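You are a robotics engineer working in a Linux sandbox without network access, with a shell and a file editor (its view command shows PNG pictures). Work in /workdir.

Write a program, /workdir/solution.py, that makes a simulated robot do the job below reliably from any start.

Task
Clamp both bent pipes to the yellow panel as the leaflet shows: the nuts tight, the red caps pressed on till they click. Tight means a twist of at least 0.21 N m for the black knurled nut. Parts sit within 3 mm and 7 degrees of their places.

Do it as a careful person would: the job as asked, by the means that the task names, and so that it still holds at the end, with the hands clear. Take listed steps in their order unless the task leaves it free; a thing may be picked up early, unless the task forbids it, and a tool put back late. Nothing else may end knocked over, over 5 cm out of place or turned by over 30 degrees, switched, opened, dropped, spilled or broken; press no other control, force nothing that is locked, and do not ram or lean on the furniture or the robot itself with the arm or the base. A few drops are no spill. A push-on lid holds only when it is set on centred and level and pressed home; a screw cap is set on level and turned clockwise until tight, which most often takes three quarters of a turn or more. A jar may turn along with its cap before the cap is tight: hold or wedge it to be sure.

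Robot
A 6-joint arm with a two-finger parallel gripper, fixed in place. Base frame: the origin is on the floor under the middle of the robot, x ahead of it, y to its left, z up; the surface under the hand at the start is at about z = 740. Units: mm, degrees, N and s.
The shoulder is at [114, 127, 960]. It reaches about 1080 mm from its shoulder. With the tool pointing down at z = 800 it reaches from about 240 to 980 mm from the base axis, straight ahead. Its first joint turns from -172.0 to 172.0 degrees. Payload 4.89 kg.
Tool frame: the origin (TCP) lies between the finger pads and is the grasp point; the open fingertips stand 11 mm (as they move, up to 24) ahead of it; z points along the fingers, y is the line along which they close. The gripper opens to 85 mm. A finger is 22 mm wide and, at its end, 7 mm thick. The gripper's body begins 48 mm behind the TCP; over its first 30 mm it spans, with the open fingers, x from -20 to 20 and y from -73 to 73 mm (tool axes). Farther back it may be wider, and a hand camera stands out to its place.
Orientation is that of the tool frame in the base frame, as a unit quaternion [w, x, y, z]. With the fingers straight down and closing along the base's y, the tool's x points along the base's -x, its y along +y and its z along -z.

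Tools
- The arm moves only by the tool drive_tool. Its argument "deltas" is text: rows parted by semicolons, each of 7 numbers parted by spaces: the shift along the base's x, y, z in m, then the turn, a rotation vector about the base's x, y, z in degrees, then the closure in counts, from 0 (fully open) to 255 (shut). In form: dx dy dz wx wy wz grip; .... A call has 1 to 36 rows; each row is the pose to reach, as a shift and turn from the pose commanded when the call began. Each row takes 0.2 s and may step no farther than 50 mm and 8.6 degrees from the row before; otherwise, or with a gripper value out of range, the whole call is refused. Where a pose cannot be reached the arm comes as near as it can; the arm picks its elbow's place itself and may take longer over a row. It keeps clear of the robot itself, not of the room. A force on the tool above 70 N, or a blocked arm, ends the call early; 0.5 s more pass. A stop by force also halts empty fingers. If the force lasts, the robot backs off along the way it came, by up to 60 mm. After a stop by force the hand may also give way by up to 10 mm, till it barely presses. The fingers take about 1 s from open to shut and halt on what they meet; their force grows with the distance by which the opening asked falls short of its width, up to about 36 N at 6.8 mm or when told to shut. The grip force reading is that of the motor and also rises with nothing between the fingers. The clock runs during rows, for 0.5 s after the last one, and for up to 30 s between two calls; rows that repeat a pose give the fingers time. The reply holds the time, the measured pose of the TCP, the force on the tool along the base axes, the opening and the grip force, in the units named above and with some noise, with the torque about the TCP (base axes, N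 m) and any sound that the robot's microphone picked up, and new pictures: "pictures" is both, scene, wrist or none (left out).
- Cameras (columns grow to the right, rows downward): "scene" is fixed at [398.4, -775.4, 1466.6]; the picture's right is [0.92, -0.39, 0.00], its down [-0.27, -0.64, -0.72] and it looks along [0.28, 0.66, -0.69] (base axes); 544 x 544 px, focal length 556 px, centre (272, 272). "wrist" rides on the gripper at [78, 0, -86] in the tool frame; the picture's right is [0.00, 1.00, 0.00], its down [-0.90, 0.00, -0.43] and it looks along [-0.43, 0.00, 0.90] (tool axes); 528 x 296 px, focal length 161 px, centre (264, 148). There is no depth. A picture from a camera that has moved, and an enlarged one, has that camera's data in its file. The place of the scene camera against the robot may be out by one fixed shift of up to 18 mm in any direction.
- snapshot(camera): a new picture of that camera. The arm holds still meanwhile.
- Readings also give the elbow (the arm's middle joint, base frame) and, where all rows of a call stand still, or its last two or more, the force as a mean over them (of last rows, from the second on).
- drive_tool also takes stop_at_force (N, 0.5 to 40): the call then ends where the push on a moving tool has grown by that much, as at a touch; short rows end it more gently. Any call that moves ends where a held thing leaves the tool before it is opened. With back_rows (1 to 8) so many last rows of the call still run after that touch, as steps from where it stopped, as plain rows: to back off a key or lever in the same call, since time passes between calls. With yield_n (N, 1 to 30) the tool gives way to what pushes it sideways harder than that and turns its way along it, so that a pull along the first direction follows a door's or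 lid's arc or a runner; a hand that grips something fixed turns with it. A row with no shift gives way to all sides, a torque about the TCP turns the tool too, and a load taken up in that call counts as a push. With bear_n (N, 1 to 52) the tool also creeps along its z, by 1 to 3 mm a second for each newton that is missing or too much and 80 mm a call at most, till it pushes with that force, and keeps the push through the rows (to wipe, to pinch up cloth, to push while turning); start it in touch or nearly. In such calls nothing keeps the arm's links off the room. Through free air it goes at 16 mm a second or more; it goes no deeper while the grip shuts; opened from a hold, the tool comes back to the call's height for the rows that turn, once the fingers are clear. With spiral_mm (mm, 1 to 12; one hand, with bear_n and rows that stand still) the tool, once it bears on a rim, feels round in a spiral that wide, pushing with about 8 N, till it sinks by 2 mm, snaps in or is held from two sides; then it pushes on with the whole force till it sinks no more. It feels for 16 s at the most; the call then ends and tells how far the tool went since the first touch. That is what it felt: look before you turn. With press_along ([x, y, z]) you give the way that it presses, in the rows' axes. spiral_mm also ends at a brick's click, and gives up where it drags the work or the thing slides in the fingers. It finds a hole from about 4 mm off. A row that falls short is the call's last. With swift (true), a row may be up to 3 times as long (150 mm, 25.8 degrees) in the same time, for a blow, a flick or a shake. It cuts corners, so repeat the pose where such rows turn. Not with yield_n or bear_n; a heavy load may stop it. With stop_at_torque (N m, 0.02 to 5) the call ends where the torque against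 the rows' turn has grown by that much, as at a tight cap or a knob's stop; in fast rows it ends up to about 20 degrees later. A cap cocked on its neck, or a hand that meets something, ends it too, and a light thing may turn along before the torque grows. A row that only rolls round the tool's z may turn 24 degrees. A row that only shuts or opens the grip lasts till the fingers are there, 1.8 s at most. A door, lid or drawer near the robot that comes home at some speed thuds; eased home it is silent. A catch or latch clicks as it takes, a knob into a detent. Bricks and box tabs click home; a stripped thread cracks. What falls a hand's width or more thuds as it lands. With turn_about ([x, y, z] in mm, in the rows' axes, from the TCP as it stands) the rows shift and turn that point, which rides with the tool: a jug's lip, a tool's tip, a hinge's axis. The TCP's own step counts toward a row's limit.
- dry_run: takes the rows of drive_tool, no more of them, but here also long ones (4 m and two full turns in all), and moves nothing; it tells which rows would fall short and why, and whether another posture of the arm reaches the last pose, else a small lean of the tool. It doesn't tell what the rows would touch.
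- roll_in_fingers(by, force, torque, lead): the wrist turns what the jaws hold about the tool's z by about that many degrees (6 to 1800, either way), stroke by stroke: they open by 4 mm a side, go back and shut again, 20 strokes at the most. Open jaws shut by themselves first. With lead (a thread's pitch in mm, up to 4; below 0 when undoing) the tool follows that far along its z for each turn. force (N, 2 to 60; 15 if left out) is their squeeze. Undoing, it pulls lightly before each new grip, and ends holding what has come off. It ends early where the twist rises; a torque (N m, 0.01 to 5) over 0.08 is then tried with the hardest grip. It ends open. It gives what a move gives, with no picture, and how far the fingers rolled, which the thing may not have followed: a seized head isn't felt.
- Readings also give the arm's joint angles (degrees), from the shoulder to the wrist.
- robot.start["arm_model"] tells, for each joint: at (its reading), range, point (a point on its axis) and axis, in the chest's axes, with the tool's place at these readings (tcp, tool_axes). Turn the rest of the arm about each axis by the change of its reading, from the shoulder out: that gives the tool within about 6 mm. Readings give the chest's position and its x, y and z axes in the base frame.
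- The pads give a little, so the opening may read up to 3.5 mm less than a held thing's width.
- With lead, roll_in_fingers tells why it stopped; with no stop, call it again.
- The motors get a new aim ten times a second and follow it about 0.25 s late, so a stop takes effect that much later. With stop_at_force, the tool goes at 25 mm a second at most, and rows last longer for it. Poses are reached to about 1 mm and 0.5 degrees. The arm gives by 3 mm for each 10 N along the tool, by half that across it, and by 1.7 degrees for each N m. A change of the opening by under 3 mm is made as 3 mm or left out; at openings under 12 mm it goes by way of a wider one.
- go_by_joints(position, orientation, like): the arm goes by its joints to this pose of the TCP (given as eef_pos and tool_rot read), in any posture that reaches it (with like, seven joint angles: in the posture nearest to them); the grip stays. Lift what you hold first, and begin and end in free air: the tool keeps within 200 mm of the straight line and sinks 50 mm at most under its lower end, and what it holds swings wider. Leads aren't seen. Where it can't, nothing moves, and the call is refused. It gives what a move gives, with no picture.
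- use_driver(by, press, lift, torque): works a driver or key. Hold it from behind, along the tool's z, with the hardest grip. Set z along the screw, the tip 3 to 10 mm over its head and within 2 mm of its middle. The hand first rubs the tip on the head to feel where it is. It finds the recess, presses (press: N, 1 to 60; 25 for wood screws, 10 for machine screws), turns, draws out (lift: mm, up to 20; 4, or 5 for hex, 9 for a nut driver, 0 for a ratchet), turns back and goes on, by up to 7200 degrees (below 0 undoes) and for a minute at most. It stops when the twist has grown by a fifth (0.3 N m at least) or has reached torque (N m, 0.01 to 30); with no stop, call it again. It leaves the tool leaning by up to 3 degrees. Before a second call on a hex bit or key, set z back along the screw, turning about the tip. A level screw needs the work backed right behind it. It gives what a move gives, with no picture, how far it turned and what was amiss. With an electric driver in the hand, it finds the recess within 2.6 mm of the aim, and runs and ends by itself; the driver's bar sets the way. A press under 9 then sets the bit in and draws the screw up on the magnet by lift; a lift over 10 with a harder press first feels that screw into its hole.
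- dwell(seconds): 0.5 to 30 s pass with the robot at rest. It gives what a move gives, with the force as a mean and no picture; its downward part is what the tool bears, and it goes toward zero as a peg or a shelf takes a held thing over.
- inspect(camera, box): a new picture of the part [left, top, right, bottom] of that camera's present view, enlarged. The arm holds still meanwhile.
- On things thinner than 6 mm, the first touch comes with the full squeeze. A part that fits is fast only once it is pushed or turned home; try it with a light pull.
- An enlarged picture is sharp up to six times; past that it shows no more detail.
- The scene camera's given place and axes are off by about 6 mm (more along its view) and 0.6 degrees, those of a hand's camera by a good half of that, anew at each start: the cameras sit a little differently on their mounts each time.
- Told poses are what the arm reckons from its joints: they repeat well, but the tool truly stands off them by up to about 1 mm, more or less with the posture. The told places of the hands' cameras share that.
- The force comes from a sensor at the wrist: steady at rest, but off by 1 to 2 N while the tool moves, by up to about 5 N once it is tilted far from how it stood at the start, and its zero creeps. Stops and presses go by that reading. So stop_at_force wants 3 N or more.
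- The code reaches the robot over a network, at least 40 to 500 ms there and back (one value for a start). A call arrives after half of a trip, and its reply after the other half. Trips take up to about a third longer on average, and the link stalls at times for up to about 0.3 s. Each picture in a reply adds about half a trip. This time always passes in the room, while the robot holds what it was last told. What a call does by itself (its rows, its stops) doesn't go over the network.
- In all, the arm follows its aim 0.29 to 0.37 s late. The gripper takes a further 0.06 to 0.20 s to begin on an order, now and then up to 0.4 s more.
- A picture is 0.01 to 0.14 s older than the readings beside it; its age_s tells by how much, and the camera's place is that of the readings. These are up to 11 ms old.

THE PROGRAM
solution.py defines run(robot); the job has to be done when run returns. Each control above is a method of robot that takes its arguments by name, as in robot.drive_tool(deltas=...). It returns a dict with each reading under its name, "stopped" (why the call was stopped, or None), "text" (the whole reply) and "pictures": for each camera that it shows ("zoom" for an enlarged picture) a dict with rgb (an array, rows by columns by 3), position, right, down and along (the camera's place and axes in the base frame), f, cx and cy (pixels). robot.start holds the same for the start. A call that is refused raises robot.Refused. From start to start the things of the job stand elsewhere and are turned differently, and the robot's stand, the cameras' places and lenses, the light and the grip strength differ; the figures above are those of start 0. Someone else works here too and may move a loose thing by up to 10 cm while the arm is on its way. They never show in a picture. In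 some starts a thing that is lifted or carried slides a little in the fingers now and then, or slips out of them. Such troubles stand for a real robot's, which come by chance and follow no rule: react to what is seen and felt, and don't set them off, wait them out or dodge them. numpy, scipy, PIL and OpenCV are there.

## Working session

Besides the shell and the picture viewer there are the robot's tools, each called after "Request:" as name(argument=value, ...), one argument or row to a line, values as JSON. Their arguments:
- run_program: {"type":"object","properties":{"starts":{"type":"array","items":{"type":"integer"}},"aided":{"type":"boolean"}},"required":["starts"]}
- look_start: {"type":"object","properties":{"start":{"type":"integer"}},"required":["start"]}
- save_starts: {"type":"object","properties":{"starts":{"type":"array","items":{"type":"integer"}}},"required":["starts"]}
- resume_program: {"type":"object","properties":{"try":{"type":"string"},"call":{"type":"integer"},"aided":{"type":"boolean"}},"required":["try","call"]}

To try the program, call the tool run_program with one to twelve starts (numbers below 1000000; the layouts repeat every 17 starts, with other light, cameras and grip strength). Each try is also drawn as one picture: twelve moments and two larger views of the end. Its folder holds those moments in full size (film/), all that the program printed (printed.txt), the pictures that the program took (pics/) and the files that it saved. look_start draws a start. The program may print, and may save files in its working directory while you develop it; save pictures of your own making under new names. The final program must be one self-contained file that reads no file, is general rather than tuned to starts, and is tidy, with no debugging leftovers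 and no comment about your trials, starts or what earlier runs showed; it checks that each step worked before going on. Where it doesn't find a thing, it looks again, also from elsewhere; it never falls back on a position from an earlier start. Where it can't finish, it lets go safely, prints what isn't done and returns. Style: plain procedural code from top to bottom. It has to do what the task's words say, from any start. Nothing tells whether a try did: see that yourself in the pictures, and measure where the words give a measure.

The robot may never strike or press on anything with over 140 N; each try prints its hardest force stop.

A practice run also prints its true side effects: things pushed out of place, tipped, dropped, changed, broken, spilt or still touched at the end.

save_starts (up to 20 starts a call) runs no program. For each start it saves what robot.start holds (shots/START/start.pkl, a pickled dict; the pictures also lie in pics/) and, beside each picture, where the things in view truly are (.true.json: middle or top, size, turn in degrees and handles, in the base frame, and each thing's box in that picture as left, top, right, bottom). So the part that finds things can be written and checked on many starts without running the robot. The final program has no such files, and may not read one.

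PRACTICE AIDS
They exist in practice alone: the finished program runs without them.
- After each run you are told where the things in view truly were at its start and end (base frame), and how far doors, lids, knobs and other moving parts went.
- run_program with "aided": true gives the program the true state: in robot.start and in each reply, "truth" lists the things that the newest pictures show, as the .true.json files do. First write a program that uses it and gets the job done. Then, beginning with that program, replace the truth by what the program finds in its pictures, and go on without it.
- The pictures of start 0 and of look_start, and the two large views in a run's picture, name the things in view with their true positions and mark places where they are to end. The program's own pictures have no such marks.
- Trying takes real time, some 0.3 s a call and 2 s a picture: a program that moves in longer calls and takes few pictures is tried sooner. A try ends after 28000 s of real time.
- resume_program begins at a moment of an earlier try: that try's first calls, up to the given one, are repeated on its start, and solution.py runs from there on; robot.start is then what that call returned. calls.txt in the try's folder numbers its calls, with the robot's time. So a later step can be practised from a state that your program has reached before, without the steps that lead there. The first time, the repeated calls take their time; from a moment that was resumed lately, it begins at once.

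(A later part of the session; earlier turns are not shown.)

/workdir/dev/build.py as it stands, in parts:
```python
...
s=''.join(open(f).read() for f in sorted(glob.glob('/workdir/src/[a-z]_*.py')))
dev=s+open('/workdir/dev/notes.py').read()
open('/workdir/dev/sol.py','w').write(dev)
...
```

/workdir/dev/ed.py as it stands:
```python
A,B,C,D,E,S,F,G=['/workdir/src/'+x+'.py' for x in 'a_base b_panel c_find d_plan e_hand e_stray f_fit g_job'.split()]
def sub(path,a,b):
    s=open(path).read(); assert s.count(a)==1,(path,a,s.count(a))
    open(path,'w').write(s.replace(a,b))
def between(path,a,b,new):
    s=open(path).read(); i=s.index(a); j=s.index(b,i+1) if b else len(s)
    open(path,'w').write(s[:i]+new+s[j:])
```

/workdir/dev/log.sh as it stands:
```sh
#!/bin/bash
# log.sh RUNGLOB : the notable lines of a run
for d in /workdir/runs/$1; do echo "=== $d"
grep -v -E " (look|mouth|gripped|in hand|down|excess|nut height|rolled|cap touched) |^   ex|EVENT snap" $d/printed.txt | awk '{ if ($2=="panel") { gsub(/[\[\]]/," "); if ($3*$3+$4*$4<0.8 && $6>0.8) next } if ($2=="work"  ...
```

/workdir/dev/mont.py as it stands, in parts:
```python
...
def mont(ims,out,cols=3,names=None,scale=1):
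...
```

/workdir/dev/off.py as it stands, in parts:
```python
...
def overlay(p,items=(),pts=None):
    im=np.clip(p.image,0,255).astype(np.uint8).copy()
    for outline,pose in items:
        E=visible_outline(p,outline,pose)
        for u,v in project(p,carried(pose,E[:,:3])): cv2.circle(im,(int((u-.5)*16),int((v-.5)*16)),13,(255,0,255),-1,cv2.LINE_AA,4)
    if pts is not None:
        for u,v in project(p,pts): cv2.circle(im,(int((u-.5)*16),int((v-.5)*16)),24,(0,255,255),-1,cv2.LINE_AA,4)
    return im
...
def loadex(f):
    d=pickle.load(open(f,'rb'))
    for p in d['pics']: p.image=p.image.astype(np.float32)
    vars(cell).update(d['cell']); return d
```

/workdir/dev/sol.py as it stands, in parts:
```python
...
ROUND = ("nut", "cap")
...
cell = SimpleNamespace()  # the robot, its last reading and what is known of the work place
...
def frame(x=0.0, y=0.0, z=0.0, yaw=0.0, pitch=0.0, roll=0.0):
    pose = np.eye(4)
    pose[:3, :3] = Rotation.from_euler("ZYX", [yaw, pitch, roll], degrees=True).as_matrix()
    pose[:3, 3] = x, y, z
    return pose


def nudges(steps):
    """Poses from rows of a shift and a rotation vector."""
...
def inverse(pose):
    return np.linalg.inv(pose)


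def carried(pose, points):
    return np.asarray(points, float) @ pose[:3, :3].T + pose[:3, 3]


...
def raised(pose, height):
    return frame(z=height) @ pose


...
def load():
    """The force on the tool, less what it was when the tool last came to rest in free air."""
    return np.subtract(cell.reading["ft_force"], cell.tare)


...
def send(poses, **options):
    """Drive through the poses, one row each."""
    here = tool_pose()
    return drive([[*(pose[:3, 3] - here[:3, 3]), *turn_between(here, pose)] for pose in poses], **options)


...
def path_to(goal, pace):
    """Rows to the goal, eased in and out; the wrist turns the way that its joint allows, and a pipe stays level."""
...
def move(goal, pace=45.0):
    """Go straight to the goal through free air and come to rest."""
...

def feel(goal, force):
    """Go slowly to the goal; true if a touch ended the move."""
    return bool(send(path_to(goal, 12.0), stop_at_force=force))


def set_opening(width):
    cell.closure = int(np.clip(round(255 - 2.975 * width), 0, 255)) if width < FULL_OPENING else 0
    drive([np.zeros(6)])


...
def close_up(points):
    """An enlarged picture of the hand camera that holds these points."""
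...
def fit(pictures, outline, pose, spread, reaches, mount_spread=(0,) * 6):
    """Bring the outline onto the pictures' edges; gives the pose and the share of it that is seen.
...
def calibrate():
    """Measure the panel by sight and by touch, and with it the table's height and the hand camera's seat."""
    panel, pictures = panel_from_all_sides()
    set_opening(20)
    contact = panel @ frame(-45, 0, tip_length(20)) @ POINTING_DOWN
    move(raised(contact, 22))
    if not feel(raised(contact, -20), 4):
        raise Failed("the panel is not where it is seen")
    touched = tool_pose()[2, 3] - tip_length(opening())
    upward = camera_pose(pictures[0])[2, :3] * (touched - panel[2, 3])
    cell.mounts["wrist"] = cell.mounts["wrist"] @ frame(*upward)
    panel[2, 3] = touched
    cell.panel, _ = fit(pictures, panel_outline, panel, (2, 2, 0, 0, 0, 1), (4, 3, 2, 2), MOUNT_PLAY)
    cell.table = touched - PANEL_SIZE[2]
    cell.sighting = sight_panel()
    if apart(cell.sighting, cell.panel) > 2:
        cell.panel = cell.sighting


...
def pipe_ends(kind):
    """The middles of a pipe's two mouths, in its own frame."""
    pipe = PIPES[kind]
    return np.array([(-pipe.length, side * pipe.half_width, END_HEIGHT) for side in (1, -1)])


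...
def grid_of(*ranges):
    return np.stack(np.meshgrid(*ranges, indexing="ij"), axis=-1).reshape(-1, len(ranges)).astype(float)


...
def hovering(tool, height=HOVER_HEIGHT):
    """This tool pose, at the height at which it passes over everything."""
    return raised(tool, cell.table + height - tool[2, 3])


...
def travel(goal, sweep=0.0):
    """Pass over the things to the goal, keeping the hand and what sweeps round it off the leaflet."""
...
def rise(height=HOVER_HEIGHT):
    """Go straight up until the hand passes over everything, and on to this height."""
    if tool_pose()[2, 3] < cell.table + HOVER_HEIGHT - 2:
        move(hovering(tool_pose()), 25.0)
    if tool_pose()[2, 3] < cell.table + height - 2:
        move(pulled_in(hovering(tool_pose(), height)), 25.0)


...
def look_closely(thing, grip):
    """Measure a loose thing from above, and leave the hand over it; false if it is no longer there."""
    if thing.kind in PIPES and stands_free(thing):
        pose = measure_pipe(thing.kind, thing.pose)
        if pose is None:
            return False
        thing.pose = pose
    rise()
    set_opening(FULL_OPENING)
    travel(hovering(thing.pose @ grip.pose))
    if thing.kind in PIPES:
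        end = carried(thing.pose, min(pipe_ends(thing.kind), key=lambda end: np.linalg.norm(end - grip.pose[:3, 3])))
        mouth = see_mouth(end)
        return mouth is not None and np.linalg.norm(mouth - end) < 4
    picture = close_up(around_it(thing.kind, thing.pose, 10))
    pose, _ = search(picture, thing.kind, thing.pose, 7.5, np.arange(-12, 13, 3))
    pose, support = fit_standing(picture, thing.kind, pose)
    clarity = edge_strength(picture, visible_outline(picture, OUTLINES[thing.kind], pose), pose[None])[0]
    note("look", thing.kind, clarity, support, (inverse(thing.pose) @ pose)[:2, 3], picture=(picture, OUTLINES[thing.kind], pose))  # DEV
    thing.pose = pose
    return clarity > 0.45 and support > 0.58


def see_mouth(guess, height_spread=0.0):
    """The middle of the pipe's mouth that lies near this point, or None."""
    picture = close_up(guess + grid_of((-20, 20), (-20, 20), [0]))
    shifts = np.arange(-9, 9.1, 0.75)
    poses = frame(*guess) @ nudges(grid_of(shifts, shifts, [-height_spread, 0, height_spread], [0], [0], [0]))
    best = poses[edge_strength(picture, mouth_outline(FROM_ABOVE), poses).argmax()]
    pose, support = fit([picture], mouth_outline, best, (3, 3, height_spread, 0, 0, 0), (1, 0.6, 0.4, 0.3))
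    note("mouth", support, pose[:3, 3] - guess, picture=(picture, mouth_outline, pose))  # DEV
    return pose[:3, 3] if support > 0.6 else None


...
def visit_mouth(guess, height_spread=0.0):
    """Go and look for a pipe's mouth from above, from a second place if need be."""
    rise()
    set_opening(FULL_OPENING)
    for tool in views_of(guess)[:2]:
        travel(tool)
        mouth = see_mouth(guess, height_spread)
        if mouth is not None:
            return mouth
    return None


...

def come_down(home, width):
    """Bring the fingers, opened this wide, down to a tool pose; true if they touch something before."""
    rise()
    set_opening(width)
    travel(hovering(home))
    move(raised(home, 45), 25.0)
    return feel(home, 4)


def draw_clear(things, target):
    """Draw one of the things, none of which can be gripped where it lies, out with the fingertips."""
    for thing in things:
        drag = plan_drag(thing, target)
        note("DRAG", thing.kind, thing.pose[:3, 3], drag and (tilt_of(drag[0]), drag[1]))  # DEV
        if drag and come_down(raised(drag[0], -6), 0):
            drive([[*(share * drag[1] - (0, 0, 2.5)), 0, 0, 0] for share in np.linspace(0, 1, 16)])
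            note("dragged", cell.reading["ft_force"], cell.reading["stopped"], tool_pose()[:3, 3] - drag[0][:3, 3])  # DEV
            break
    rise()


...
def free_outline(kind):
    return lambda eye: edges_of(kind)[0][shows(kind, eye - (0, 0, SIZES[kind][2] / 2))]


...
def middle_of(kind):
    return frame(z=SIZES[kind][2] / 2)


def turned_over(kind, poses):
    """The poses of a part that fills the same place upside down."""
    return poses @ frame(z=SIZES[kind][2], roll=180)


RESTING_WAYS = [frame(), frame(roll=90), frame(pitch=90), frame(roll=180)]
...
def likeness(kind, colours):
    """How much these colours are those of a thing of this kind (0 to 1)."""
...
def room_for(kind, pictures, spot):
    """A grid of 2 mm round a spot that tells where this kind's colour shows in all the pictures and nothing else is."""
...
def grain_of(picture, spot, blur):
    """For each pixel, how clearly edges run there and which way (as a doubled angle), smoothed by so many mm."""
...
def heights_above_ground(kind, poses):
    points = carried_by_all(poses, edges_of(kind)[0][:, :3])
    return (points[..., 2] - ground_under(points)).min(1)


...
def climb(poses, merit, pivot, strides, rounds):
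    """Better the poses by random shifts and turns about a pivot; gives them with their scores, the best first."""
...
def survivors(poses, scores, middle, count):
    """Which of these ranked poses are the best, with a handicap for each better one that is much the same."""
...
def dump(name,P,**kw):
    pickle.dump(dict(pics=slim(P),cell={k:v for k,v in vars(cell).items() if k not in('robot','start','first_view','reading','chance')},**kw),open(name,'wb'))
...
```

```bash
cd /workdir && cat > /tmp/e1.py <<'EOF'
import sys; sys.path.insert(0,'/workdir/dev')
from ed import *
between(A,'def feel(goal, force):','def set_opening','''def feel(goal, force):
    """Go slowly to the goal, and more slowly still on the last stretch; true if a touch ended the move."""
    poses = path_to(goal, 2.0)
    rows_left = range(len(poses) - 1, -1, -1)
    return bool(send([pose for pose, left in zip(poses, rows_left) if left < 8 or left % 4 == 0], stop_at_force=force))


''')
sub(B,'''    if not feel(raised(contact, -20), 4):
''','''    if not any(feel(raised(contact, -depth), 4) for depth in (7, 20)):
''')
sub(E,'''        end = carried(thing.pose, min(pipe_ends(thing.kind), key=lambda end: np.linalg.norm(end - grip.pose[:3, 3])))
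        mouth = see_mouth(end)
        return mouth is not None and np.linalg.norm(mouth - end) < 4
''','''        end = thing.pose @ frame(*min(pipe_ends(thing.kind), key=lambda end: np.linalg.norm(end - grip.pose[:3, 3])))
        mouth = see_mouth(end)
        return mouth is not None and np.linalg.norm(mouth - end[:3, 3]) < 4
''')
sub(E,'''    """The middle of the pipe's mouth that lies near this point, or None."""
    picture = close_up(guess + grid_of((-20, 20), (-20, 20), [0]))
    shifts = np.arange(-9, 9.1, 0.75)
    poses = frame(*guess) @ nudges(''','''    """The middle of the pipe's mouth that lies near this pose, or None."""
    picture = close_up(carried(guess, grid_of((-20, 20), (-20, 20), [0])))
    shifts = np.arange(-9, 9.1, 0.75)
    poses = guess @ nudges(''')
sub(E,'pose[:3, 3] - guess, picture','pose[:3, 3] - guess[:3, 3], picture')
sub(E,'mouth = see_mouth(guess, height_spread)','mouth = see_mouth(frame(*guess), height_spread)')
between(E,'def come_down(home, width):','def draw_clear','''def come_down(home, width):
    """Bring the fingers, opened this wide, down along their faces to a tool pose; true if they touch something before."""
    upward = (0, 0, 1) - home[:3, 1] * home[2, 1]
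    near = frame(*45 * upward / upward[2]) @ home
    rise()
    set_opening(width)
    travel(hovering(near))
    move(near, 25.0)
    return feel(home, 4)


''')
EOF
python3 /tmp/e1.py && python3 dev/build.py && cat dev/u9.py dev/off.py; dev/log.sh '060_start54' 200 | sed -n 1,140p
```

```text
from off import *
import time
d=loadex('../runs/046_start52/ex01.pkl'); cell.chance=np.random.default_rng(0)
cell.start=pickle.load(open('../shots/1/start.pkl','rb'))
for kind in ('lower','plate','nut','cap'):
    for R in [frame(roll=180),frame(roll=90),frame(pitch=90)][:2 if kind in ROUND else 3]:
        m=cell.panel@frame(-120,260,0,cell.chance.uniform(0,360))@R; m[2,3]=cell.table+np.linalg.norm(m[2,:3]*SIZES[kind])/2
        th=SimpleNamespace(kind=kind,pose=settled(kind,m@inverse(middle_of(kind))))
        t=time.time(); pl=plan_righting(th)
        if pl is None: print(kind,th.pose[:3,2],None); continue
        a,b=th.pose@pl.grip.pose,pl.goal@pl.grip.pose; w=pl.grip.width
        print(kind,th.pose[2,:3],'->',pl.goal[2,:3],'cost %.1f w %.1f'%(pl.cost,w),'leans %.0f %.0f'%(tilt_of(a)*np.sign(a[2,0]),tilt_of(b)*np.sign(b[2,0])),'tips %.1f %.1f'%tuple(hand_heights(x,w).min()-cell.table for x in(a,b)),'body %.0f %.0f'%tuple(hand_heights(x,w)[:2].min()-cell.table for x in(a,b)),'roll %.0f %.0f fold %.0f %.0f'%(arm_posture(a).roll,arm_posture(b).roll,arm_posture(a).fold,arm_posture(b).fold),carried(inverse(cell.panel),pl.goal[:3,3]),'%.1f s'%(time.time()-t))
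import sys,json,glob,pickle; sys.path.insert(0,'/workdir/dev')
import sol
from sol import *
from mont import mont
np.set_printoptions(precision=2,suppress=True,linewidth=200)
MOUNT0=np.eye(4); MOUNT0[:3,:3]=Rotation.from_euler('xyz',[-25.47,0,90],degrees=True).as_matrix(); MOUNT0[:3,3]=[77.5,-.1,-86.6]
cell.mounts={'wrist':np.eye(4),'scene':np.eye(4)}
cell.reading=dict(tool_rot=[0,0,1,0],eef_pos=[0,0,2000],grip_width=85)
def loadpic(f,camera='wrist',width=85):
    d=json.load(open(f[:-4]+'.json')); d['rgb']=cv2.imread(f)[...,::-1]
    p=as_picture(d,camera); p.opening=width
    if camera=='wrist': p.tool=p.told@inverse(MOUNT0)
    return p
def overlay(p,items=(),pts=None):
    im=np.clip(p.image,0,255).astype(np.uint8).copy()
    for outline,pose in items:
        E=visible_outline(p,outline,pose)
        for u,v in project(p,carried(pose,E[:,:3])): cv2.circle(im,(int((u-.5)*16),int((v-.5)*16)),13,(255,0,255),-1,cv2.LINE_AA,4)
    if pts is not None:
        for u,v in project(p,pts): cv2.circle(im,(int((u-.5)*16),int((v-.5)*16)),24,(0,255,255),-1,cv2.LINE_AA,4)
    return im
def loadsv(f):
    d=pickle.load(open(f,'rb'))
    for p in d['pics']: p.image=p.image.astype(np.float32)
    cell.panel,cell.table,cell.mounts=d['panel'],d['table'],d['mounts']
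    return d['pics']
def loadex(f):
    d=pickle.load(open(f,'rb'))
    for p in d['pics']: p.image=p.image.astype(np.float32)
    vars(cell).update(d['cell']); return d
=== /workdir/runs/060_start54
  23.4 all sides 1.00 
  31.2 EVENT None the force on the tool passed its limit at 70 N (the readings are from after the stop) [723.  -76.9 776.6] 19.60 
  60.0 found ['cap', 'cap', 'cap', 'cap', 'inner', 'lower', 'lower', 'lower', 'nut', 'nut', 'nut', 'outer', 'plate', 'plate', 'plate', 'upper', 'upper', 'upper'] [768.36 -77.19 752.65] 0.07 
== STEP 21 lower 2 t=60.0
== STEP 20 lower 0 t=128.6
 158.9 EVENT thud None [671.8  73.5 885.6] 80.80 
 158.9 DROPPED lower [-96.18 150.9  132.95] 
 161.5 PUT BACK False 
 211.1 examined lower 4.23 [-102.72  164.19  -11.62] [-0. -0.  1.] [n004]
 211.1 STOCK [] [] 
== STEP 19 lower 1 t=272.7
== STEP 18 outer 0 t=328.6
 374.6 DROPPED outer [-125.28  153.19  178.45] 
 376.5 PUT BACK False 
 421.8 spot pipe [(0.96, array([610.88, 227.76]), 128), (0.93, array([607.88, 230.76]), 128), (0.9, array([604.88, 230.76]), 128)] 
 435.0 free pipe outer 0.97 [610.33 233.27 754.49] [0.05 0.09 0.99] [n015]
 472.4 pipe mouths outer 0.91 [609.25 229.98 754.71] [0.06 0.06 1.  ] [n016]
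 472.4 STOCK [] [] 
 530.3 pipe lies outer [0.34 0.49 2.61 0.5  1.46 2.69] 4.21 0.69 
 565.5 pipe lies outer [ 0.81  0.19  0.28  0.19  0.54 -0.32] 1.77 -0.16 
== STEP 17 inner 0 t=620.0
 698.0 pipe lies inner [-0.73  1.66 -0.76  1.66 -0.74  1.63] 4.83 -0.01 
 738.9 work in True 4.80 4.0(6) 4.0 2.8 2.0 0.0 end 0.0 
== STEP 16 outer 0 t=781.2
== STEP 15 upper 2 t=831.2
== STEP 14 upper 0 t=897.2
 930.5 DROPPED upper [-87.7   84.83 133.25] 
 932.8 PUT BACK False 
 979.6 examined lower 3.84 [-174.46  167.92    3.89] [-0.76 -0.64 -0.03] [n033]
 979.6 STOCK [] ['upper'] 
 979.6 RIGHT upper [ 0.77  0.64 -0.  ] ((24.44), (56.0), (52.22), (37.77), array([0., 0., 1.]), array([607.98, 152.76, 740.65])) 
1070.7 examined lower 3.82 [-160.48  229.99    5.49] [ 0.  0. -1.] [n034]
1070.7 STOCK [] [] 
== STEP 13 upper 1 t=1130.4
1161.4 EVENT thud None [664.6 -56.1 886.1] 80.80 
1161.4 DROPPED upper [-104.14   20.98  133.45] 
1163.7 PUT BACK False 
1209.2 examined lower 3.45 [-96.42  -1.27  17.32] [-0.  0. -1.] [n038]
1209.2 STOCK [] ['upper'] 
1209.2 RIGHT upper [ 0. -0.  1.] ((16.54), (30.0), (4.93), (5.21), array([0., 0., 1.]), array([668.4 , 167.93, 740.65])) 
1293.8 examined lower 3.92 [-99.96 244.94   5.4 ] [ 0.    0.01 -1.  ] [n039]
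1293.8 STOCK [] [] 
== STEP 12 plate 2 t=1354.8
1416.1 work in True 2.40 0.9(8) 0.9 0.6 end 0.6 
== STEP 11 plate 0 t=1438.8
1488.0 DROPPED plate [-14.23  48.61 132.75] 
1490.3 PUT BACK False 
1541.1 examined plate 3.86 [13.43  2.87 11.76] [ 0.05  0.01 -1.  ] [n045]
1541.1 STOCK [] ['plate'] 
1541.1 RIGHT plate [ 0.05  0.01 -1.  ] ((241.40), (36.0), (13.41), (13.44), array([ 0.,  0., -1.]), array([788.28, 168.01, 751.25])) 
1635.3 examined plate 3.64 [ 20.77 244.93  -0.42] [ 0.01 -0.03 -1.  ] [n046]
1635.3 STOCK [] ['plate'] 
1635.3 RIGHT plate [-0. -0. -1.] ((125.14), (36.0), (31.89), (58.10), array([-0.94,  0.34, -0.  ]), array([ 613.62, -298.94,  768.65])) 
1712.5 examined plate 3.70 [ 36.99 323.34  -0.59] [-0.   -0.04 -1.  ] [n047]
1712.5 STOCK [] ['plate'] 
1712.5 RIGHT plate [ 0.  0. -1.] ((126.88), (36.0), (34.13), (55.86), array([-0.77,  0.64, -0.  ]), array([ 612.7 , -300.54,  768.65])) 
1805.0 examined plate 1.29 [-77.53  15.    17.5 ] [-0.97  0.    0.26] [n048]
1823.5 examined plate 1.00 [-190.68 -192.68   76.4 ] [-0.81  0.    0.59] [n049]
1823.5 STOCK ['plate'] [] 
== STEP 10 plate 1 t=1879.5
1902.0 FETCH FAILED plate 0 False 
1945.0 examined plate 1.32 [-84.22  -8.67  20.14] [-0.99 -0.01 -0.14] [n052]
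1945.0 STOCK ['plate'] [] 
1945.0 FETCH FAILED plate 0 False 
1992.1 examined plate 1.31 [-83.74  -4.37  19.65] [-1.   0.  -0.1] [n053]
2010.7 examined plate 0.71 [-177.9  -266.09   82.44] [-0.8   0.01  0.6 ] [n054]
2029.4 examined plate 2.55 [-156.17 -222.58   16.16] [-0.76  0.65  0.  ] [n055]
2029.4 STOCK [] ['plate'] 
2029.4 RIGHT plate [-0.76  0.65 -0.  ] ((24.41), (36.0), (38.89), (51.10), array([0., 0., 1.]), array([608.14, 152.55, 740.65])) 
2121.5 examined plate 4.02 [-160.15  229.39  -11.79] [ 0. -0.  1.] [n056]
2121.5 STOCK [] [] 
== STEP 9 nut 2 t=2171.7
2221.3 RESEAT plate 2 0.52 
== STEP 8 nut 0 t=2281.7
== STEP 7 nut 1 t=2335.5
== STEP 6 nut 2 t=2386.9
== STEP 5 nut 0 t=2386.9
== STEP 4 cap 0 t=2386.9
2429.9 spiral [ 1.34  0.81 -0.69] [-0.2, -1.4, -0.5] it sank and bears again, or is held from two sides 
2443.5 cap pressed -1.26 1 [-0.6, -1.3, 1.2] 
== STEP 3 cap 1 t=2446.8
2479.2 EVENT thud None [ 600.  -501.1  885.9] 45.60 
2479.2 DROPPED cap [-169.26 -423.97  133.25] 
2481.1 PUT BACK False 
2540.0 examined cap 3.63 [ 122.21 -313.63    5.88] [ 0.01 -0.01 -1.  ] [n070]
2540.0 STOCK [] ['cap'] 
2540.0 RIGHT cap [-0. -0. -1.] ((133.78), 20.7, (36.90), (53.09), array([-1.,  0., -0.]), array([631.48, 152.92, 751.  ])) 
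2634.8 examined cap 3.20 [-135.98  229.18   -0.98] [-1.    0.01 -0.02] [n071]
2634.8 STOCK [] ['cap'] 
2634.8 RIGHT cap [-1.    0.01 -0.  ] ((117.41), 20.7, (10.05), (5.23), array([-1.,  0., -0.]), array([631.48, 152.92, 751.  ])) 
2713.0 examined cap 3.19 [-135.71  229.82   -0.76] [-1.    0.   -0.02] [n072]
2713.0 STOCK [] ['cap'] 
2713.0 RIGHT cap [-1.  0.  0.] ((117.24), 20.7, (5.67), (1.06), array([-1.,  0., -0.]), array([631.48, 152.92, 751.  ])) 
2791.1 examined cap 3.15 [-137.37  229.67   -0.43] [-1.   -0.   -0.03] [n073]
2791.1 STOCK [] ['cap'] 
2791.1 RIGHT cap [-1. -0.  0.] ((44.93), 20.7, (28.11), (62.34), array([0., 0., 1.]), array([ 638.89, -312.05,  740.65])) 
2875.8 examined cap 3.60 [-130.32 -234.59  -11.2 ] [-0.01  0.01  1.  ] [n074]
2875.8 STOCK [] [] 
2909.1 EVENT thud None [ 631.8 -102.3  885.6] 45.60 
2909.1 DROPPED cap [-136.46  -25.05  132.95] 
2911.1 PUT BACK False 
2956.2 examined cap 3.61 [-131.22   13.61    5.6 ] [-0.   -0.02 -1.  ] [n077]
2956.2 STOCK [] ['cap'] 
2956.2 RIGHT cap [ 0.  0. -1.] ((138.93), 20.7, (32.76), (57.23), array([-1.,  0., -0.]), array([631.24, 152.73, 751.  ])) 
3042.4 examined cap 3.14 [-136.49  233.68   -0.69] [-1.   -0.02 -0.04] [n078]
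3042.4 STOCK [] ['cap'] 
3042.4 RIGHT cap [-1.   -0.02 -0.  ] ((117.12), 20.7, (7.38), (1.49), array([-1.,  0., -0.]), array([631.24, 152.73, 751.  ])) 
3120.8 examined cap 3.24 [-136.69  232.12   -0.28] [-1.   -0.03 -0.03] [n079]
3120.8 STOCK [] ['cap'] 
3120.8 RIGHT cap [-1.   -0.03 -0.  ] ((117.05), 20.7, (3.94), (0.43), array([-1.,  0., -0.]), array([631.24, 152.73, 751.  ])) 
3199.2 examined cap 3.24 [-135.75  234.01   -0.75] [-1.    0.   -0.03] [n080]
3199.2 STOCK [] ['cap'] 
3199.2 RIGHT cap [-1.  0.  0.] ((117.53), 20.7, (4.28), (0.07), array([-1.,  0., -0.]), array([631.24, 152.73, 751.  ])) 
3278.9 examined cap 3.29 [-136.44  214.44   -0.53] [-1.    0.04 -0.03] [n081]
3278.9 STOCK [] ['cap'] 
3278.9 RIGHT cap [-1.    0.04  0.  ] ((53.76), 20.7, (28.24), (62.59), array([0., 0., 1.]), array([622.74, 152.73, 740.65])) 
3366.8 examined cap 3.58 [-145.02  229.96  -11.31] [-0.01 -0.02  1.  ] [n082]
3366.8 STOCK [] [] 
3399.4 EVENT thud None [ 632.9 -265.8  885.4] 45.60 
3399.4 DROPPED cap [-135.76 -188.37  132.75] 
3401.3 PUT BACK False 
3445.3 examined cap 3.66 [-101.91 -178.13  -11.23] [-0.01  0.01  1.  ] [n085]
3445.3 STOCK [] [] 
3505.4 cap pressed -3.16 1 [-6.1, -1.8, 15.1] 
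== STEP 2 cap 2 t=3510.4
3544.3 EVENT thud None [645.8 -92.9 885.6] 45.60 
3544.3 DROPPED cap [-122.58  -15.45  132.95] 
3546.1 PUT BACK False 
3590.4 examined cap 3.16 [-103.02   -1.4     0.66] [-0.   -0.01  1.  ] [n091]
3590.4 STOCK [] ['cap'] 
3590.4 RIGHT cap [-0.   -0.01  1.  ] ((22.24), 20.7, (5.30), (4.71), array([0., 0., 1.]), array([667.86, 167.59, 740.65])) 
3679.2 examined cap 3.56 [-99.47 245.84 -11.07] [-0.01 -0.02  1.  ] [n092]
3679.2 STOCK [] [] 
3714.5 EVENT thud None [700.5  65.3 886. ] 45.60 
3714.5 DROPPED cap [-67.41 142.56 133.35] 
3716.8 PUT BACK False 
3764.6 examined cap 2.88 [-128.06  164.01   -0.56] [-0.05 -1.   -0.06] [n095]
3764.6 STOCK [] ['cap'] 
3764.6 RIGHT cap [-0.05 -1.    0.  ] ((119.01), 20.7, (7.33), (0.86), array([ 0.77, -0.64,  0.  ]), array([ 632.13, -306.92,  751.  ])) 
```

```bash
cd /workdir && awk '$1+0>1535 && $1+0<2130' runs/060_start54/printed.txt | cut -c1-240; awk '$2+0>1630 && $2+0<1660' runs/060_start54/calls.txt; ls runs/060_start54/film runs/060_start54/pics | head -30
```

```text
1541.1 examined plate 3.86 [13.43  2.87 11.76] [ 0.05  0.01 -1.  ] [n045]
1541.1 STOCK [] ['plate'] 
1541.1 RIGHT plate [ 0.05  0.01 -1.  ] (np.float64(241.40841709778735), np.float64(36.0), np.float64(13.417097245054718), np.float64(13.444390968822196), array([ 0.,  0., -1.]), array([788.28, 168.01, 751.25])) 
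1563.6 gripped plate 36.00 lean 13.42 36.40 36.00 [0.4, -0.1, 0.2] [778.09 -45.74 782.9 ] 
1579.7 set down 1.98 [-0.7, -1.3, -0.4] 36.40 
1635.3 examined plate 3.64 [ 20.77 244.93  -0.42] [ 0.01 -0.03 -1.  ] [n046]
1635.3 STOCK [] ['plate'] 
1635.3 RIGHT plate [-0. -0. -1.] (np.float64(125.14956021332642), np.float64(36.0), np.float64(31.890832765594578), np.float64(58.10916723440543), array([-0.94,  0.34, -0.  ]), array([ 613.62, -298.94,  768.65])) 
1654.0 gripped plate 36.00 lean 31.89 0.00 29.50 [0.0, -0.9, 1.6] [783.97 167.76 768.86] 
1712.5 examined plate 3.70 [ 36.99 323.34  -0.59] [-0.   -0.04 -1.  ] [n047]
1712.5 STOCK [] ['plate'] 
1712.5 RIGHT plate [ 0.  0. -1.] (np.float64(126.88588951958725), np.float64(36.0), np.float64(34.13412260928605), np.float64(55.86587739071388), array([-0.77,  0.64, -0.  ]), array([ 612.7 , -300.54,  768.65])) 
1733.0 gripped plate 36.00 lean 34.13 36.40 36.80 [0.6, -1.2, 2.1] [796.77 246.4  766.97] 
1752.7 set down 0.45 [-1.9, -2.6, 0.0] 36.40 
1805.0 examined plate 1.29 [-77.53  15.    17.5 ] [-0.97  0.    0.26] [n048]
1823.5 examined plate 1.00 [-190.68 -192.68   76.4 ] [-0.81  0.    0.59] [n049]
1823.5 STOCK ['plate'] [] 
1832.9 panel [-0.1  -0.11] 0.03 0.94 
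1838.7 look plate 0.93 1.00 [-0.01 -0.11] [n050]
1848.6 gripped plate 56.00 lean 0.00 55.90 36.00 [-0.3, -0.6, 2.6] [ 701.69 -249.97  762.22] 
1857.2 in hand plate 0.94 [ 0.55  0.18 -0.01] [ 0.05  0.49 -0.05] 55.90 [n051]
1861.7 down plate [-0.11 -0.48  6.3 ] entry 15.90 [-0.2, -1.1, 0.4] 
1869.6 panel [ 0.03 -0.46] -0.03 0.95 
1879.5 excess plate 0 0.52 
1885.7 panel [ 0.06 -0.24] 0.04 0.94 
1895.6 excess upper 1 -0.18 
1902.0 panel [-0.15 -0.27] 0.02 0.94 
1902.0 FETCH FAILED plate 0 False 
1945.0 examined plate 1.32 [-84.22  -8.67  20.14] [-0.99 -0.01 -0.14] [n052]
1945.0 STOCK ['plate'] [] 
1945.0 FETCH FAILED plate 0 False 
1992.1 examined plate 1.31 [-83.74  -4.37  19.65] [-1.   0.  -0.1] [n053]
2010.7 examined plate 0.71 [-177.9  -266.09   82.44] [-0.8   0.01  0.6 ] [n054]
2029.4 examined plate 2.55 [-156.17 -222.58   16.16] [-0.76  0.65  0.  ] [n055]
2029.4 STOCK [] ['plate'] 
2029.4 RIGHT plate [-0.76  0.65 -0.  ] (np.float64(24.415908616133592), np.float64(36.0), np.float64(38.892170880153046), np.float64(51.10782911984693), array([0., 0., 1.]), array([608.14, 152.55, 740.65])) 
2049.1 gripped plate 36.00 lean 38.89 36.00 36.60 [1.4, 0.4, 1.8] [ 593.75 -284.07  775.63] 
2070.3 set down -0.34 [0.1, 1.5, 0.7] 36.00 
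2121.5 examined plate 4.02 [-160.15  229.39  -11.79] [ 0. -0.  1.] [n056]
2121.5 STOCK [] [] 
775 1630.4 s inspect
776 1633.4 s drive_tool
777 1635.3 s drive_tool
778 1635.9 s inspect
779 1641.7 s drive_tool
780 1644.1 s drive_tool
781 1647.1 s drive_tool
782 1649.2 s drive_tool
783 1652.1 s drive_tool
784 1654.0 s drive_tool
785 1656.0 s drive_tool
786 1658.5 s drive_tool
runs/060_start54/film:
00_0s.png
01_79s.png
02_180s.png
03_366s.png
04_707s.png
05_969s.png
06_1479s.png
07_2019s.png
08_2625s.png
09_3068s.png
10_3580s.png
11_4116s.png

runs/060_start54/pics:
000_scene.json
000_scene.png
000_wrist.json
000_wrist.png
002_wrist.json
002_wrist.png
005_wrist.json
005_wrist.png
007_wrist.json
007_wrist.png
010_wrist.json
010_wrist.png
012_wrist.json
012_wrist.png
015_wrist.json
```

```bash
cd /workdir && grep -n "ex[0-9][0-9]\|examined plate" runs/060_start54/printed.txt | sed -n 1,40p | cut -c1-150; cat dev/mont.py
```

```text
22:   ex01
114:   ex02
120:   ex03
138:   ex04
144:   ex05
173:1541.1 examined plate 3.86 [13.43  2.87 11.76] [ 0.05  0.01 -1.  ] [n045]
174:   ex06
179:1635.3 examined plate 3.64 [ 20.77 244.93  -0.42] [ 0.01 -0.03 -1.  ] [n046]
180:   ex07
184:1712.5 examined plate 3.70 [ 36.99 323.34  -0.59] [-0.   -0.04 -1.  ] [n047]
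185:   ex08
190:1805.0 examined plate 1.29 [-77.53  15.    17.5 ] [-0.97  0.    0.26] [n048]
191:   ex09
192:1823.5 examined plate 1.00 [-190.68 -192.68   76.4 ] [-0.81  0.    0.59] [n049]
193:   ex10
207:1945.0 examined plate 1.32 [-84.22  -8.67  20.14] [-0.99 -0.01 -0.14] [n052]
208:   ex11
211:1992.1 examined plate 1.31 [-83.74  -4.37  19.65] [-1.   0.  -0.1] [n053]
212:   ex12
213:2010.7 examined plate 0.71 [-177.9  -266.09   82.44] [-0.8   0.01  0.6 ] [n054]
214:   ex13
215:2029.4 examined plate 2.55 [-156.17 -222.58   16.16] [-0.76  0.65  0.  ] [n055]
216:   ex14
221:2121.5 examined plate 4.02 [-160.15  229.39  -11.79] [ 0. -0.  1.] [n056]
222:   ex15
280:   ex16
286:   ex17
292:   ex18
298:   ex19
304:   ex20
314:   ex21
320:   ex22
326:   ex23
332:   ex24
338:   ex25
344:   ex26
354:   ex27
374:   ex28
380:   ex29
390:   ex30
import sys,pickle,cv2,numpy as np
def mont(ims,out,cols=3,names=None,scale=1):
    h=max(i.shape[0] for i in ims); w=max(i.shape[1] for i in ims)
    rows=(len(ims)+cols-1)//cols
    W=np.zeros((rows*h,cols*w,3),np.uint8)
    for k,i in enumerate(ims):
        i=np.ascontiguousarray(i).copy()
        if i.ndim==2: i=np.dstack([i]*3)
        if names: cv2.putText(i,str(names[k]),(3,14),0,.5,(255,255,0),1)
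        W[k//cols*h:k//cols*h+i.shape[0],k%cols*w:k%cols*w+i.shape[1]]=i
    if scale!=1: W=cv2.resize(W,None,fx=scale,fy=scale,interpolation=cv2.INTER_AREA if scale<1 else cv2.INTER_CUBIC)
    cv2.imwrite(out,W[...,::-1])
if __name__=='__main__':
    import re
    L=[p for p in pickle.load(open(sys.argv[1],'rb')) if re.fullmatch(sys.argv[2],p['name'])]
    mont([p['rgb'] for p in L],'/workdir/pics/t.png',int(sys.argv[3]) if len(sys.argv)>3 else 3,[p['name'] for p in L],float(sys.argv[4]) if len(sys.argv)>4 else 1)
```

```bash
cd /workdir/dev && cat > y1.py <<'EOF'
from off import *
ims=[]
for n in (10,14):
    d=loadex('../runs/060_start54/ex%02d.pkl'%n)
    print(carried(inverse(cell.panel),d['spot']))
    for p in d['pics']:
        ims.append(overlay(p,pts=d['spot'][None]))
    for p in d['pics']:
        ims.append((likeness('plate',p.image)*255).astype(np.uint8))
mont(ims,'../pics/t.png',4,scale=.7)
EOF
python3 y1.py
```

```text
[-154. -184.    8.]
[-156. -186.    8.]
```

View /workdir/pics/t.png

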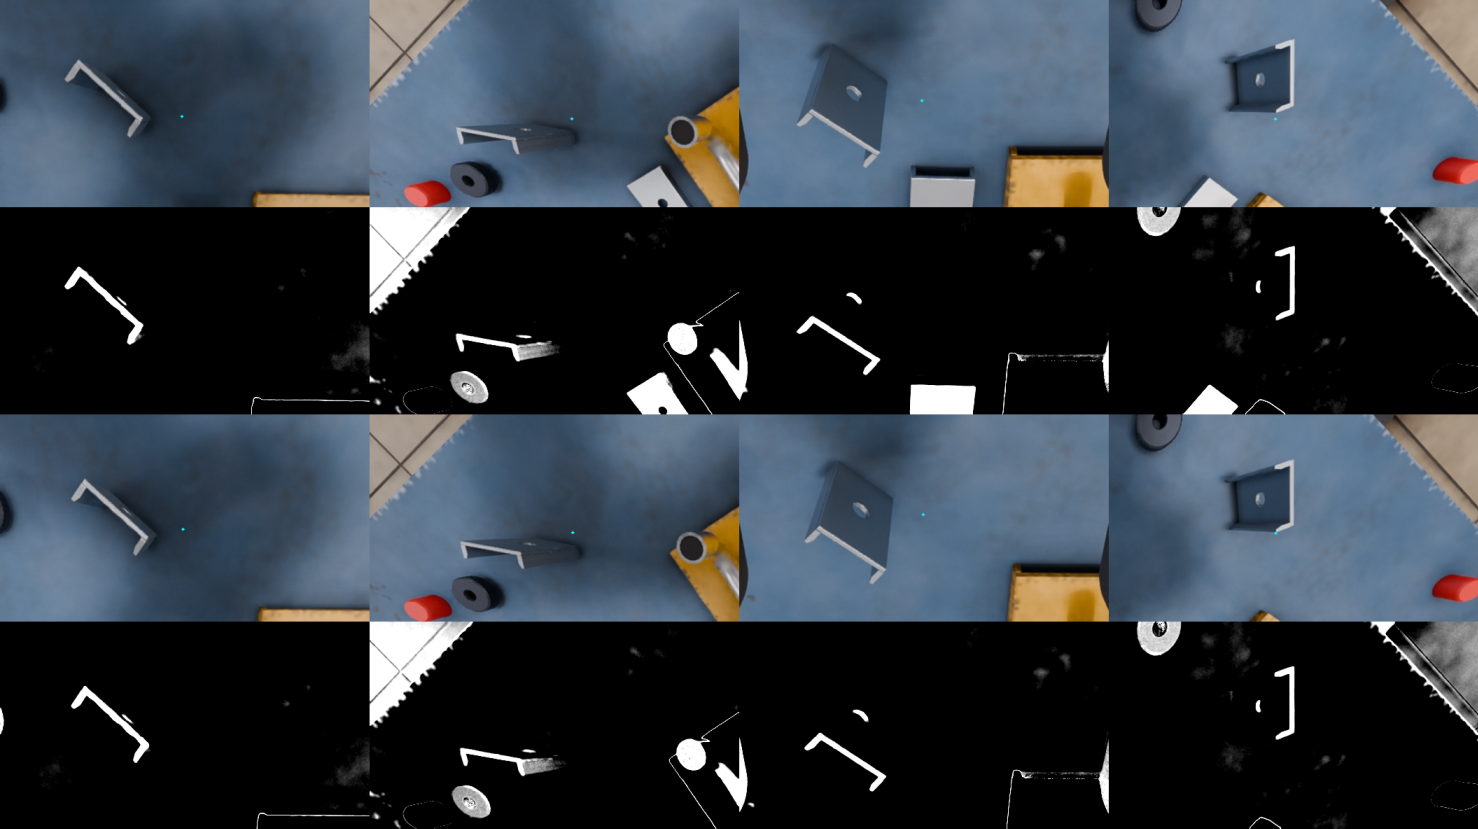

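```bash
cd /workdir/dev && ls; grep -l free_pose *.py; ls ../runs/*/ex*.pkl | wc -l; ls ../runs/*/ex*.pkl | cut -d/ -f3 | sort | uniq -c
```

```text
__pycache__
a1.py
a10.py
a2.py
a3.py
a4.py
a5.py
a6.py
a7.py
a8.py
a9.py
build.py
dbg.py
e1.pkl
e2.pkl
ed.py
fit.py
h.pkl
h2.pkl
head.py
log.sh
mont.py
mv.py
notes.py
nv.py
off.py
p1.pkl
pm.py
sol.py
sv
t1.py
t10.py
t11.py
t12.py
t13.py
t2.py
t3.py
t4.py
t5.py
t6.py
t7.py
t8.py
t9.py
top.py
u1.py
u2.py
u3.py
u4.py
u5.py
u6.py
u7.py
u8.py
u9.py
v1.py
v2.py
v3.py
w1.py
x_a.py
x_drop.py
x_fold.py
x_slip.py
y1.py
sol.py
u5.py
u6.py
u7.py
u8.py
89
     18 046_start52
     17 046_start53
     17 057_start43
      1 058_start43
      2 059_start43
     33 060_start54
      1 060_start55
```

```bash
cd /workdir/dev && cat u8.py; cat > /tmp/e2.py <<'EOF'
import sys; sys.path.insert(0,'/workdir/dev')
from ed import *
between(S,'def free_pose(kind, pictures, spot):','    results = []','''def first_guesses(kind, room, spot, count=3000):
    """Random poses of a part where its colour shows near a spot: some turned anyhow, some resting on the ground."""
    weights = gaussian_filter(np.maximum(room.values, 0), 3).ravel() ** 4 + 1e-12
    weights *= np.hypot(*(room.points - spot)[:, :2].T) < 40
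    poses = nudges(cell.chance.random((count, 1)) * (0, 0, 0, 0, 0, 360)) @ cell.chance.choice(RESTING_WAYS, count)
    poses[::2, :3, :3] = Rotation.from_quat(cell.chance.normal(size=(count // 2, 4))).as_matrix()
    poses[:, :3, 3] = cell.chance.choice(room.points, count, p=weights / weights.sum())
    poses = poses @ inverse(middle_of(kind))
    poses[1::4, 2, 3] -= heights_above_ground(kind, poses[1::4])
    return poses


def free_pose(kind, pictures, spot):
    """The pose of a part that lies in any way near this spot, and how sure that is."""
    room, middle = room_for(kind, pictures, spot), middle_of(kind)
    strides = np.array([1, 1, 1, 6, 6, 0] if kind in ROUND else [1, 1, 1, 3, 3, 3])
    poses, scores = climb(first_guesses(kind, room, spot), partial(match, kind, room, []), middle, 2.5 * strides, 6)
    for blur, keep, rounds in ((2.5, 1500, 3), (2.0, 400, 25), (1.2, 150, 40), (0.7, 40, 70), (0.4, 10, 90)):
        grains = [(picture, grain_of(picture, spot, blur)) for picture in pictures]
        poses = poses[survivors(poses, scores, middle, keep)]
        poses = np.vstack([poses, turned_over(kind, poses)])
        poses, scores = climb(poses, partial(match, kind, room, grains), middle, 0.7 * blur * strides, rounds)
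''')
EOF
python3 /tmp/e2.py; python3 build.py; cat > y2.py <<'EOF'
from off import *
import time
for n in (10,14):
    d=loadex('../runs/060_start54/ex%02d.pkl'%n)
    for spot in (d['spot'],carried(cell.panel,(-156,-220,8))):
      for s in range(4):
        cell.chance=np.random.default_rng(s); t=time.time()
        pose,sure=free_pose('plate',d['pics'],spot)
        print(n,carried(inverse(cell.panel),spot),'%.2f'%sure,carried(inverse(cell.panel),(pose@middle_of('plate'))[:3,3]),pose[:3,2],'%.1f'%(time.time()-t))
EOF
python3 y2.py
```

```text
from off import *
cell.chance=np.random.default_rng(0); kind='plate'
ys=np.arange(12,22,.125); zs=np.arange(-3,14,.125); A=np.zeros((len(zs),len(ys)))
for run,n in [(52,16),(53,15),(53,11)]:
    d=loadex(f'../runs/046_start{run}/ex{n:02d}.pkl'); pose=free_pose(kind,d['pics'],d['spot'])[0]
    c=carried(pose,(0,0,8)); pose=frame(c[0],c[1],float(ground_under(c))+10,np.degrees(np.arctan2(pose[1,0],pose[0,0])),roll=180)
    for p in d['pics']:
        g=grain_of(p,d['spot'],.15)
        for i,z in enumerate(zs):
            E=np.array([np.vstack([line((-25,s*y,z),(25,s*y,z),10) for s in(1,-1)]) for y in ys]); px=project(p,carried(pose,E[...,:3])); t=project(p,carried(pose,E[...,:3]+.1*E[...,3:]))-px; t/=np.linalg.norm(t,axis=-1,keepdims=True)
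            f=sample(g,px); A[i]+=np.maximum(f[...,0]*(t[...,0]**2-t[...,1]**2)+f[...,1]*2*t[...,0]*t[...,1],0).mean(1)
for i,j in zip(*np.nonzero(peaks(A.astype(np.float32),.5*A.max(),5))): print('y %.2f z %.2f  %.2f'%(ys[j],zs[i],A[i,j]/A.max()))
10 [-154. -184.    8.] 0.99 [-187.09 -185.91   90.28] [-0.81  0.    0.59] 4.0
10 [-154. -184.    8.] 1.08 [-159.44 -220.54   24.54] [-0.76  0.64 -0.07] 3.8
10 [-154. -184.    8.] 2.53 [-160.26 -219.41   16.43] [-0.77  0.64  0.  ] 3.9
10 [-154. -184.    8.] 2.55 [-160.26 -219.41   16.42] [-0.77  0.64  0.  ] 3.6
10 [-156. -220.    8.] 2.55 [-160.28 -219.44   16.42] [-0.77  0.64  0.  ] 3.6
10 [-156. -220.    8.] 2.54 [-160.25 -219.39   16.44] [-0.77  0.64  0.  ] 3.6
10 [-156. -220.    8.] 0.88 [-160.25 -219.78   40.16] [-0.77  0.64 -0.07] 3.7
10 [-156. -220.    8.] 2.56 [-160.25 -219.4    16.44] [-0.77  0.64  0.  ] 3.7
14 [-156. -186.    8.] 2.54 [-160.19 -219.15   16.18] [-0.76  0.65  0.  ] 3.8
14 [-156. -186.    8.] 2.59 [-160.21 -219.15   16.16] [-0.76  0.65  0.  ] 3.9
14 [-156. -186.    8.] 2.59 [-160.2  -219.15   16.18] [-0.76  0.65  0.  ] 3.7
14 [-156. -186.    8.] 2.53 [-160.21 -219.15   16.19] [-0.76  0.65  0.  ] 3.7
14 [-156. -220.    8.] 2.60 [-160.2  -219.15   16.18] [-0.76  0.65  0.  ] 3.8
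14 [-156. -220.    8.] 2.60 [-160.2  -219.15   16.18] [-0.76  0.65  0.  ] 3.7
14 [-156. -220.    8.] 2.59 [-160.19 -219.15   16.19] [-0.76  0.65  0.  ] 4.0
14 [-156. -220.    8.] 2.60 [-160.2  -219.15   16.18] [-0.76  0.65  0.  ] 3.8
```

```bash
cd /workdir/dev && cat > y3.py <<'EOF'
# regression: free_pose on all saved examinations
from off import *
import time,sys,os
out={}
files=sorted(glob.glob('../runs/*/ex*.pkl'))[int(sys.argv[2])::2]
for f in files:
    d=loadex(f)
    if len(d['pics'])<3: continue
    cell.table_warmth=getattr(cell,'table_warmth',-.4)
    for model in sorted({"lower" if k=="upper" else k for k in d['kinds']}):
        cell.chance=np.random.default_rng(1)
        try: pose,sure=free_pose(model,d['pics'],d['spot'])
        except Exception as e: print(f,e); continue
        out[f,model]=(pose,sure)
pickle.dump(out,open('/tmp/reg_%s_%s.pkl'%tuple(sys.argv[1:3]),'wb'))
EOF
export OMP_NUM_THREADS=1 OPENBLAS_NUM_THREADS=1
(python3 y3.py a 0 & python3 y3.py a 1; wait)
cat > /tmp/e3.py <<'EOF'
import sys; sys.path.insert(0,'/workdir/dev')
from ed import *
between(S,'def survivors(poses','def settled','''def survivors(poses, scores, middle, count):
    """The best of these ranked poses and their scores; each is handicapped by the better ones that are much the same."""
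    earlier, handicaps = Counter(), []
    for mark in map(tuple, np.round(np.c_[1.5 * poses[:, :3, 2], (poses @ middle)[:, :3, 3] / 25])):
        handicaps.append(3 * earlier[mark] / count)
        earlier[mark] += 1
    best = np.argsort(handicaps - scores)[:count]
    return poses[best], scores[best]


def first_guesses(kind, room, spot, strides, count=3000):
    """Random poses of a part near a spot: some fill the room of its colour, the others rest on the ground below that."""
    weights = gaussian_filter(np.maximum(room.values, 0), 3).ravel() ** 4 + 1e-12
    weights *= np.hypot(*(room.points - spot)[:, :2].T) < 40
    poses = nudges(cell.chance.random((count, 1)) * (0, 0, 0, 0, 0, 360)) @ cell.chance.choice(RESTING_WAYS, count)
    poses[::2, :3, :3] = Rotation.from_quat(cell.chance.normal(size=(count // 2, 4))).as_matrix()
    poses[:, :3, 3] = cell.chance.choice(room.points, count, p=weights / weights.sum())
    middle = middle_of(kind)
    poses = poses @ inverse(middle)
    filling, _ = survivors(*climb(poses, partial(match, kind, room, []), middle, 2.5 * strides, 6), middle, count // 2)
    resting = poses[1::4]
    resting[:, 2, 3] -= heights_above_ground(kind, resting)
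    return np.vstack([filling, resting])


def free_pose(kind, pictures, spot):
    """The pose of a part that lies in any way near this spot, and how sure that is."""
    room, middle = room_for(kind, pictures, spot), middle_of(kind)
    strides = np.array([1, 1, 1, 6, 6, 0] if kind in ROUND else [1, 1, 1, 3, 3, 3])
    poses = first_guesses(kind, room, spot, strides)
    for blur, rounds, keep in ((2.5, 3, 400), (2.0, 25, 150), (1.2, 40, 40), (0.7, 70, 10), (0.4, 90, 6)):
        merit = partial(match, kind, room, [(picture, grain_of(picture, spot, blur)) for picture in pictures])
        poses = np.vstack([poses, turned_over(kind, poses)])
        poses, scores = survivors(*climb(poses, merit, middle, 0.7 * blur * strides, rounds), middle, keep)
    spread = (1, 1, 1, 2, 2, 0 if kind in ROUND else 2)
    fits = [fit(pictures, free_outline(kind), pose, spread, (1.2, 0.8, 0.6)) for pose in poses]
    return max(((pose, score + 2 * support) for (pose, support), score in zip(fits, scores)), key=lambda result: result[1])


''')
EOF
python3 /tmp/e3.py; python3 build.py; python3 y2.py
```

```text
10 [-154. -184.    8.] 2.55 [-160.26 -219.41   16.42] [-0.77  0.64  0.  ] 4.8
10 [-154. -184.    8.] 2.57 [-160.25 -219.4    16.43] [-0.77  0.64  0.  ] 4.5
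10 [-154. -184.    8.] 2.57 [-160.25 -219.39   16.43] [-0.77  0.64  0.  ] 4.5
10 [-154. -184.    8.] 2.49 [-160.27 -219.41   16.42] [-0.77  0.64  0.  ] 4.4
10 [-156. -220.    8.] 2.56 [-160.25 -219.4    16.42] [-0.77  0.64  0.  ] 4.3
10 [-156. -220.    8.] 2.54 [-160.27 -219.42   16.42] [-0.77  0.64  0.  ] 4.2
10 [-156. -220.    8.] 2.55 [-160.26 -219.41   16.43] [-0.77  0.64  0.  ] 4.2
10 [-156. -220.    8.] 2.55 [-160.25 -219.4    16.44] [-0.77  0.64  0.  ] 4.2
14 [-156. -186.    8.] 2.58 [-160.2  -219.15   16.18] [-0.76  0.65  0.  ] 4.4
14 [-156. -186.    8.] 2.60 [-160.2  -219.15   16.18] [-0.76  0.65  0.  ] 4.3
14 [-156. -186.    8.] 2.59 [-160.2  -219.15   16.18] [-0.76  0.65  0.  ] 4.4
14 [-156. -186.    8.] 2.57 [-160.19 -219.15   16.19] [-0.76  0.65  0.  ] 4.2
14 [-156. -220.    8.] 2.60 [-160.2  -219.15   16.18] [-0.76  0.65  0.  ] 4.4
14 [-156. -220.    8.] 2.60 [-160.2  -219.15   16.18] [-0.76  0.65  0.  ] 4.3
14 [-156. -220.    8.] 2.59 [-160.2  -219.15   16.17] [-0.76  0.65  0.  ] 4.2
14 [-156. -220.    8.] 2.61 [-160.21 -219.15   16.17] [-0.76  0.65  0.  ] 4.2
```

```bash
cd /workdir/dev && export OMP_NUM_THREADS=1 OPENBLAS_NUM_THREADS=1
(python3 y3.py b 0 & python3 y3.py b 1; wait)
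cat > y4.py <<'EOF'
from off import *
import sys
L=lambda t:{**pickle.load(open('/tmp/reg_%s_0.pkl'%t,'rb')),**pickle.load(open('/tmp/reg_%s_1.pkl'%t,'rb'))}
a,b=L(sys.argv[1]),L(sys.argv[2]); n=0
for k in sorted(a):
    (p,s),(q,t)=a[k],b[k]; m=middle_of(k[1])
    d=np.linalg.norm((p@m-q@m)[:3,3]); ang=np.degrees(np.arccos(np.clip(p[:3,2]@q[:3,2],-1,1)))
    if max(s,t)>1.5 and (abs(s-t)>.15 or d>1 or ang>4): print(k,'%.2f %.2f d %.1f ang %.0f'%(s,t,d,ang))
print(len(a),np.sort([v[1] for v in b.values()]))
EOF
python3 y4.py a b
```

```text
('../runs/046_start52/ex11.pkl', 'nut') 1.63 1.66 d 2.2 ang 7
('../runs/046_start52/ex13.pkl', 'nut') 1.63 1.71 d 0.9 ang 6
('../runs/046_start52/ex13.pkl', 'plate') 1.58 1.54 d 13.0 ang 121
('../runs/046_start52/ex14.pkl', 'plate') 1.53 1.11 d 29.0 ang 125
('../runs/046_start52/ex15.pkl', 'nut') 1.51 1.47 d 0.7 ang 7
('../runs/046_start53/ex10.pkl', 'nut') 1.54 1.55 d 1.2 ang 0
('../runs/046_start53/ex11.pkl', 'nut') 1.53 1.49 d 6.2 ang 28
('../runs/046_start53/ex12.pkl', 'plate') 3.68 2.32 d 2.2 ang 16
('../runs/046_start53/ex15.pkl', 'nut') 1.63 1.69 d 13.2 ang 16
('../runs/057_start43/ex06.pkl', 'nut') 1.44 1.58 d 4.6 ang 164
('../runs/057_start43/ex10.pkl', 'nut') 1.60 1.56 d 3.0 ang 2
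('../runs/060_start54/ex10.pkl', 'plate') 1.08 2.57 d 8.2 ang 4
('../runs/060_start54/ex25.pkl', 'cap') 3.10 2.29 d 1.4 ang 96
('../runs/060_start54/ex30.pkl', 'cap') 2.88 2.60 d 0.2 ang 2
('../runs/060_start54/ex32.pkl', 'cap') 3.16 3.33 d 0.0 ang 0
105 [0.31 0.33 0.39 0.46 0.55 0.78 0.95 1.04 1.06 1.09 1.11 1.24 1.29 1.32 1.32 1.34 1.36 1.47 1.49 1.54 1.55 1.56 1.58 1.66 1.69 1.71 1.98 2.19 2.23 2.27 2.29 2.29 2.31 2.32 2.34 2.57 2.6  2.6  2.79
 2.85 2.9  3.11 3.13 3.14 3.14 3.14 3.16 3.16 3.17 3.18 3.19 3.2  3.21 3.21 3.23 3.23 3.28 3.32 3.32 3.33 3.35 3.36 3.39 3.39 3.42 3.44 3.49 3.53 3.54 3.54 3.55 3.57 3.58 3.58 3.59 3.61 3.61 3.62
 3.63 3.64 3.65 3.68 3.69 3.7  3.76 3.78 3.81 3.81 3.82 3.82 3.83 3.87 3.87 3.88 3.92 3.94 3.95 3.98 4.   4.03 4.09 4.11 4.23 4.24 4.32]
```

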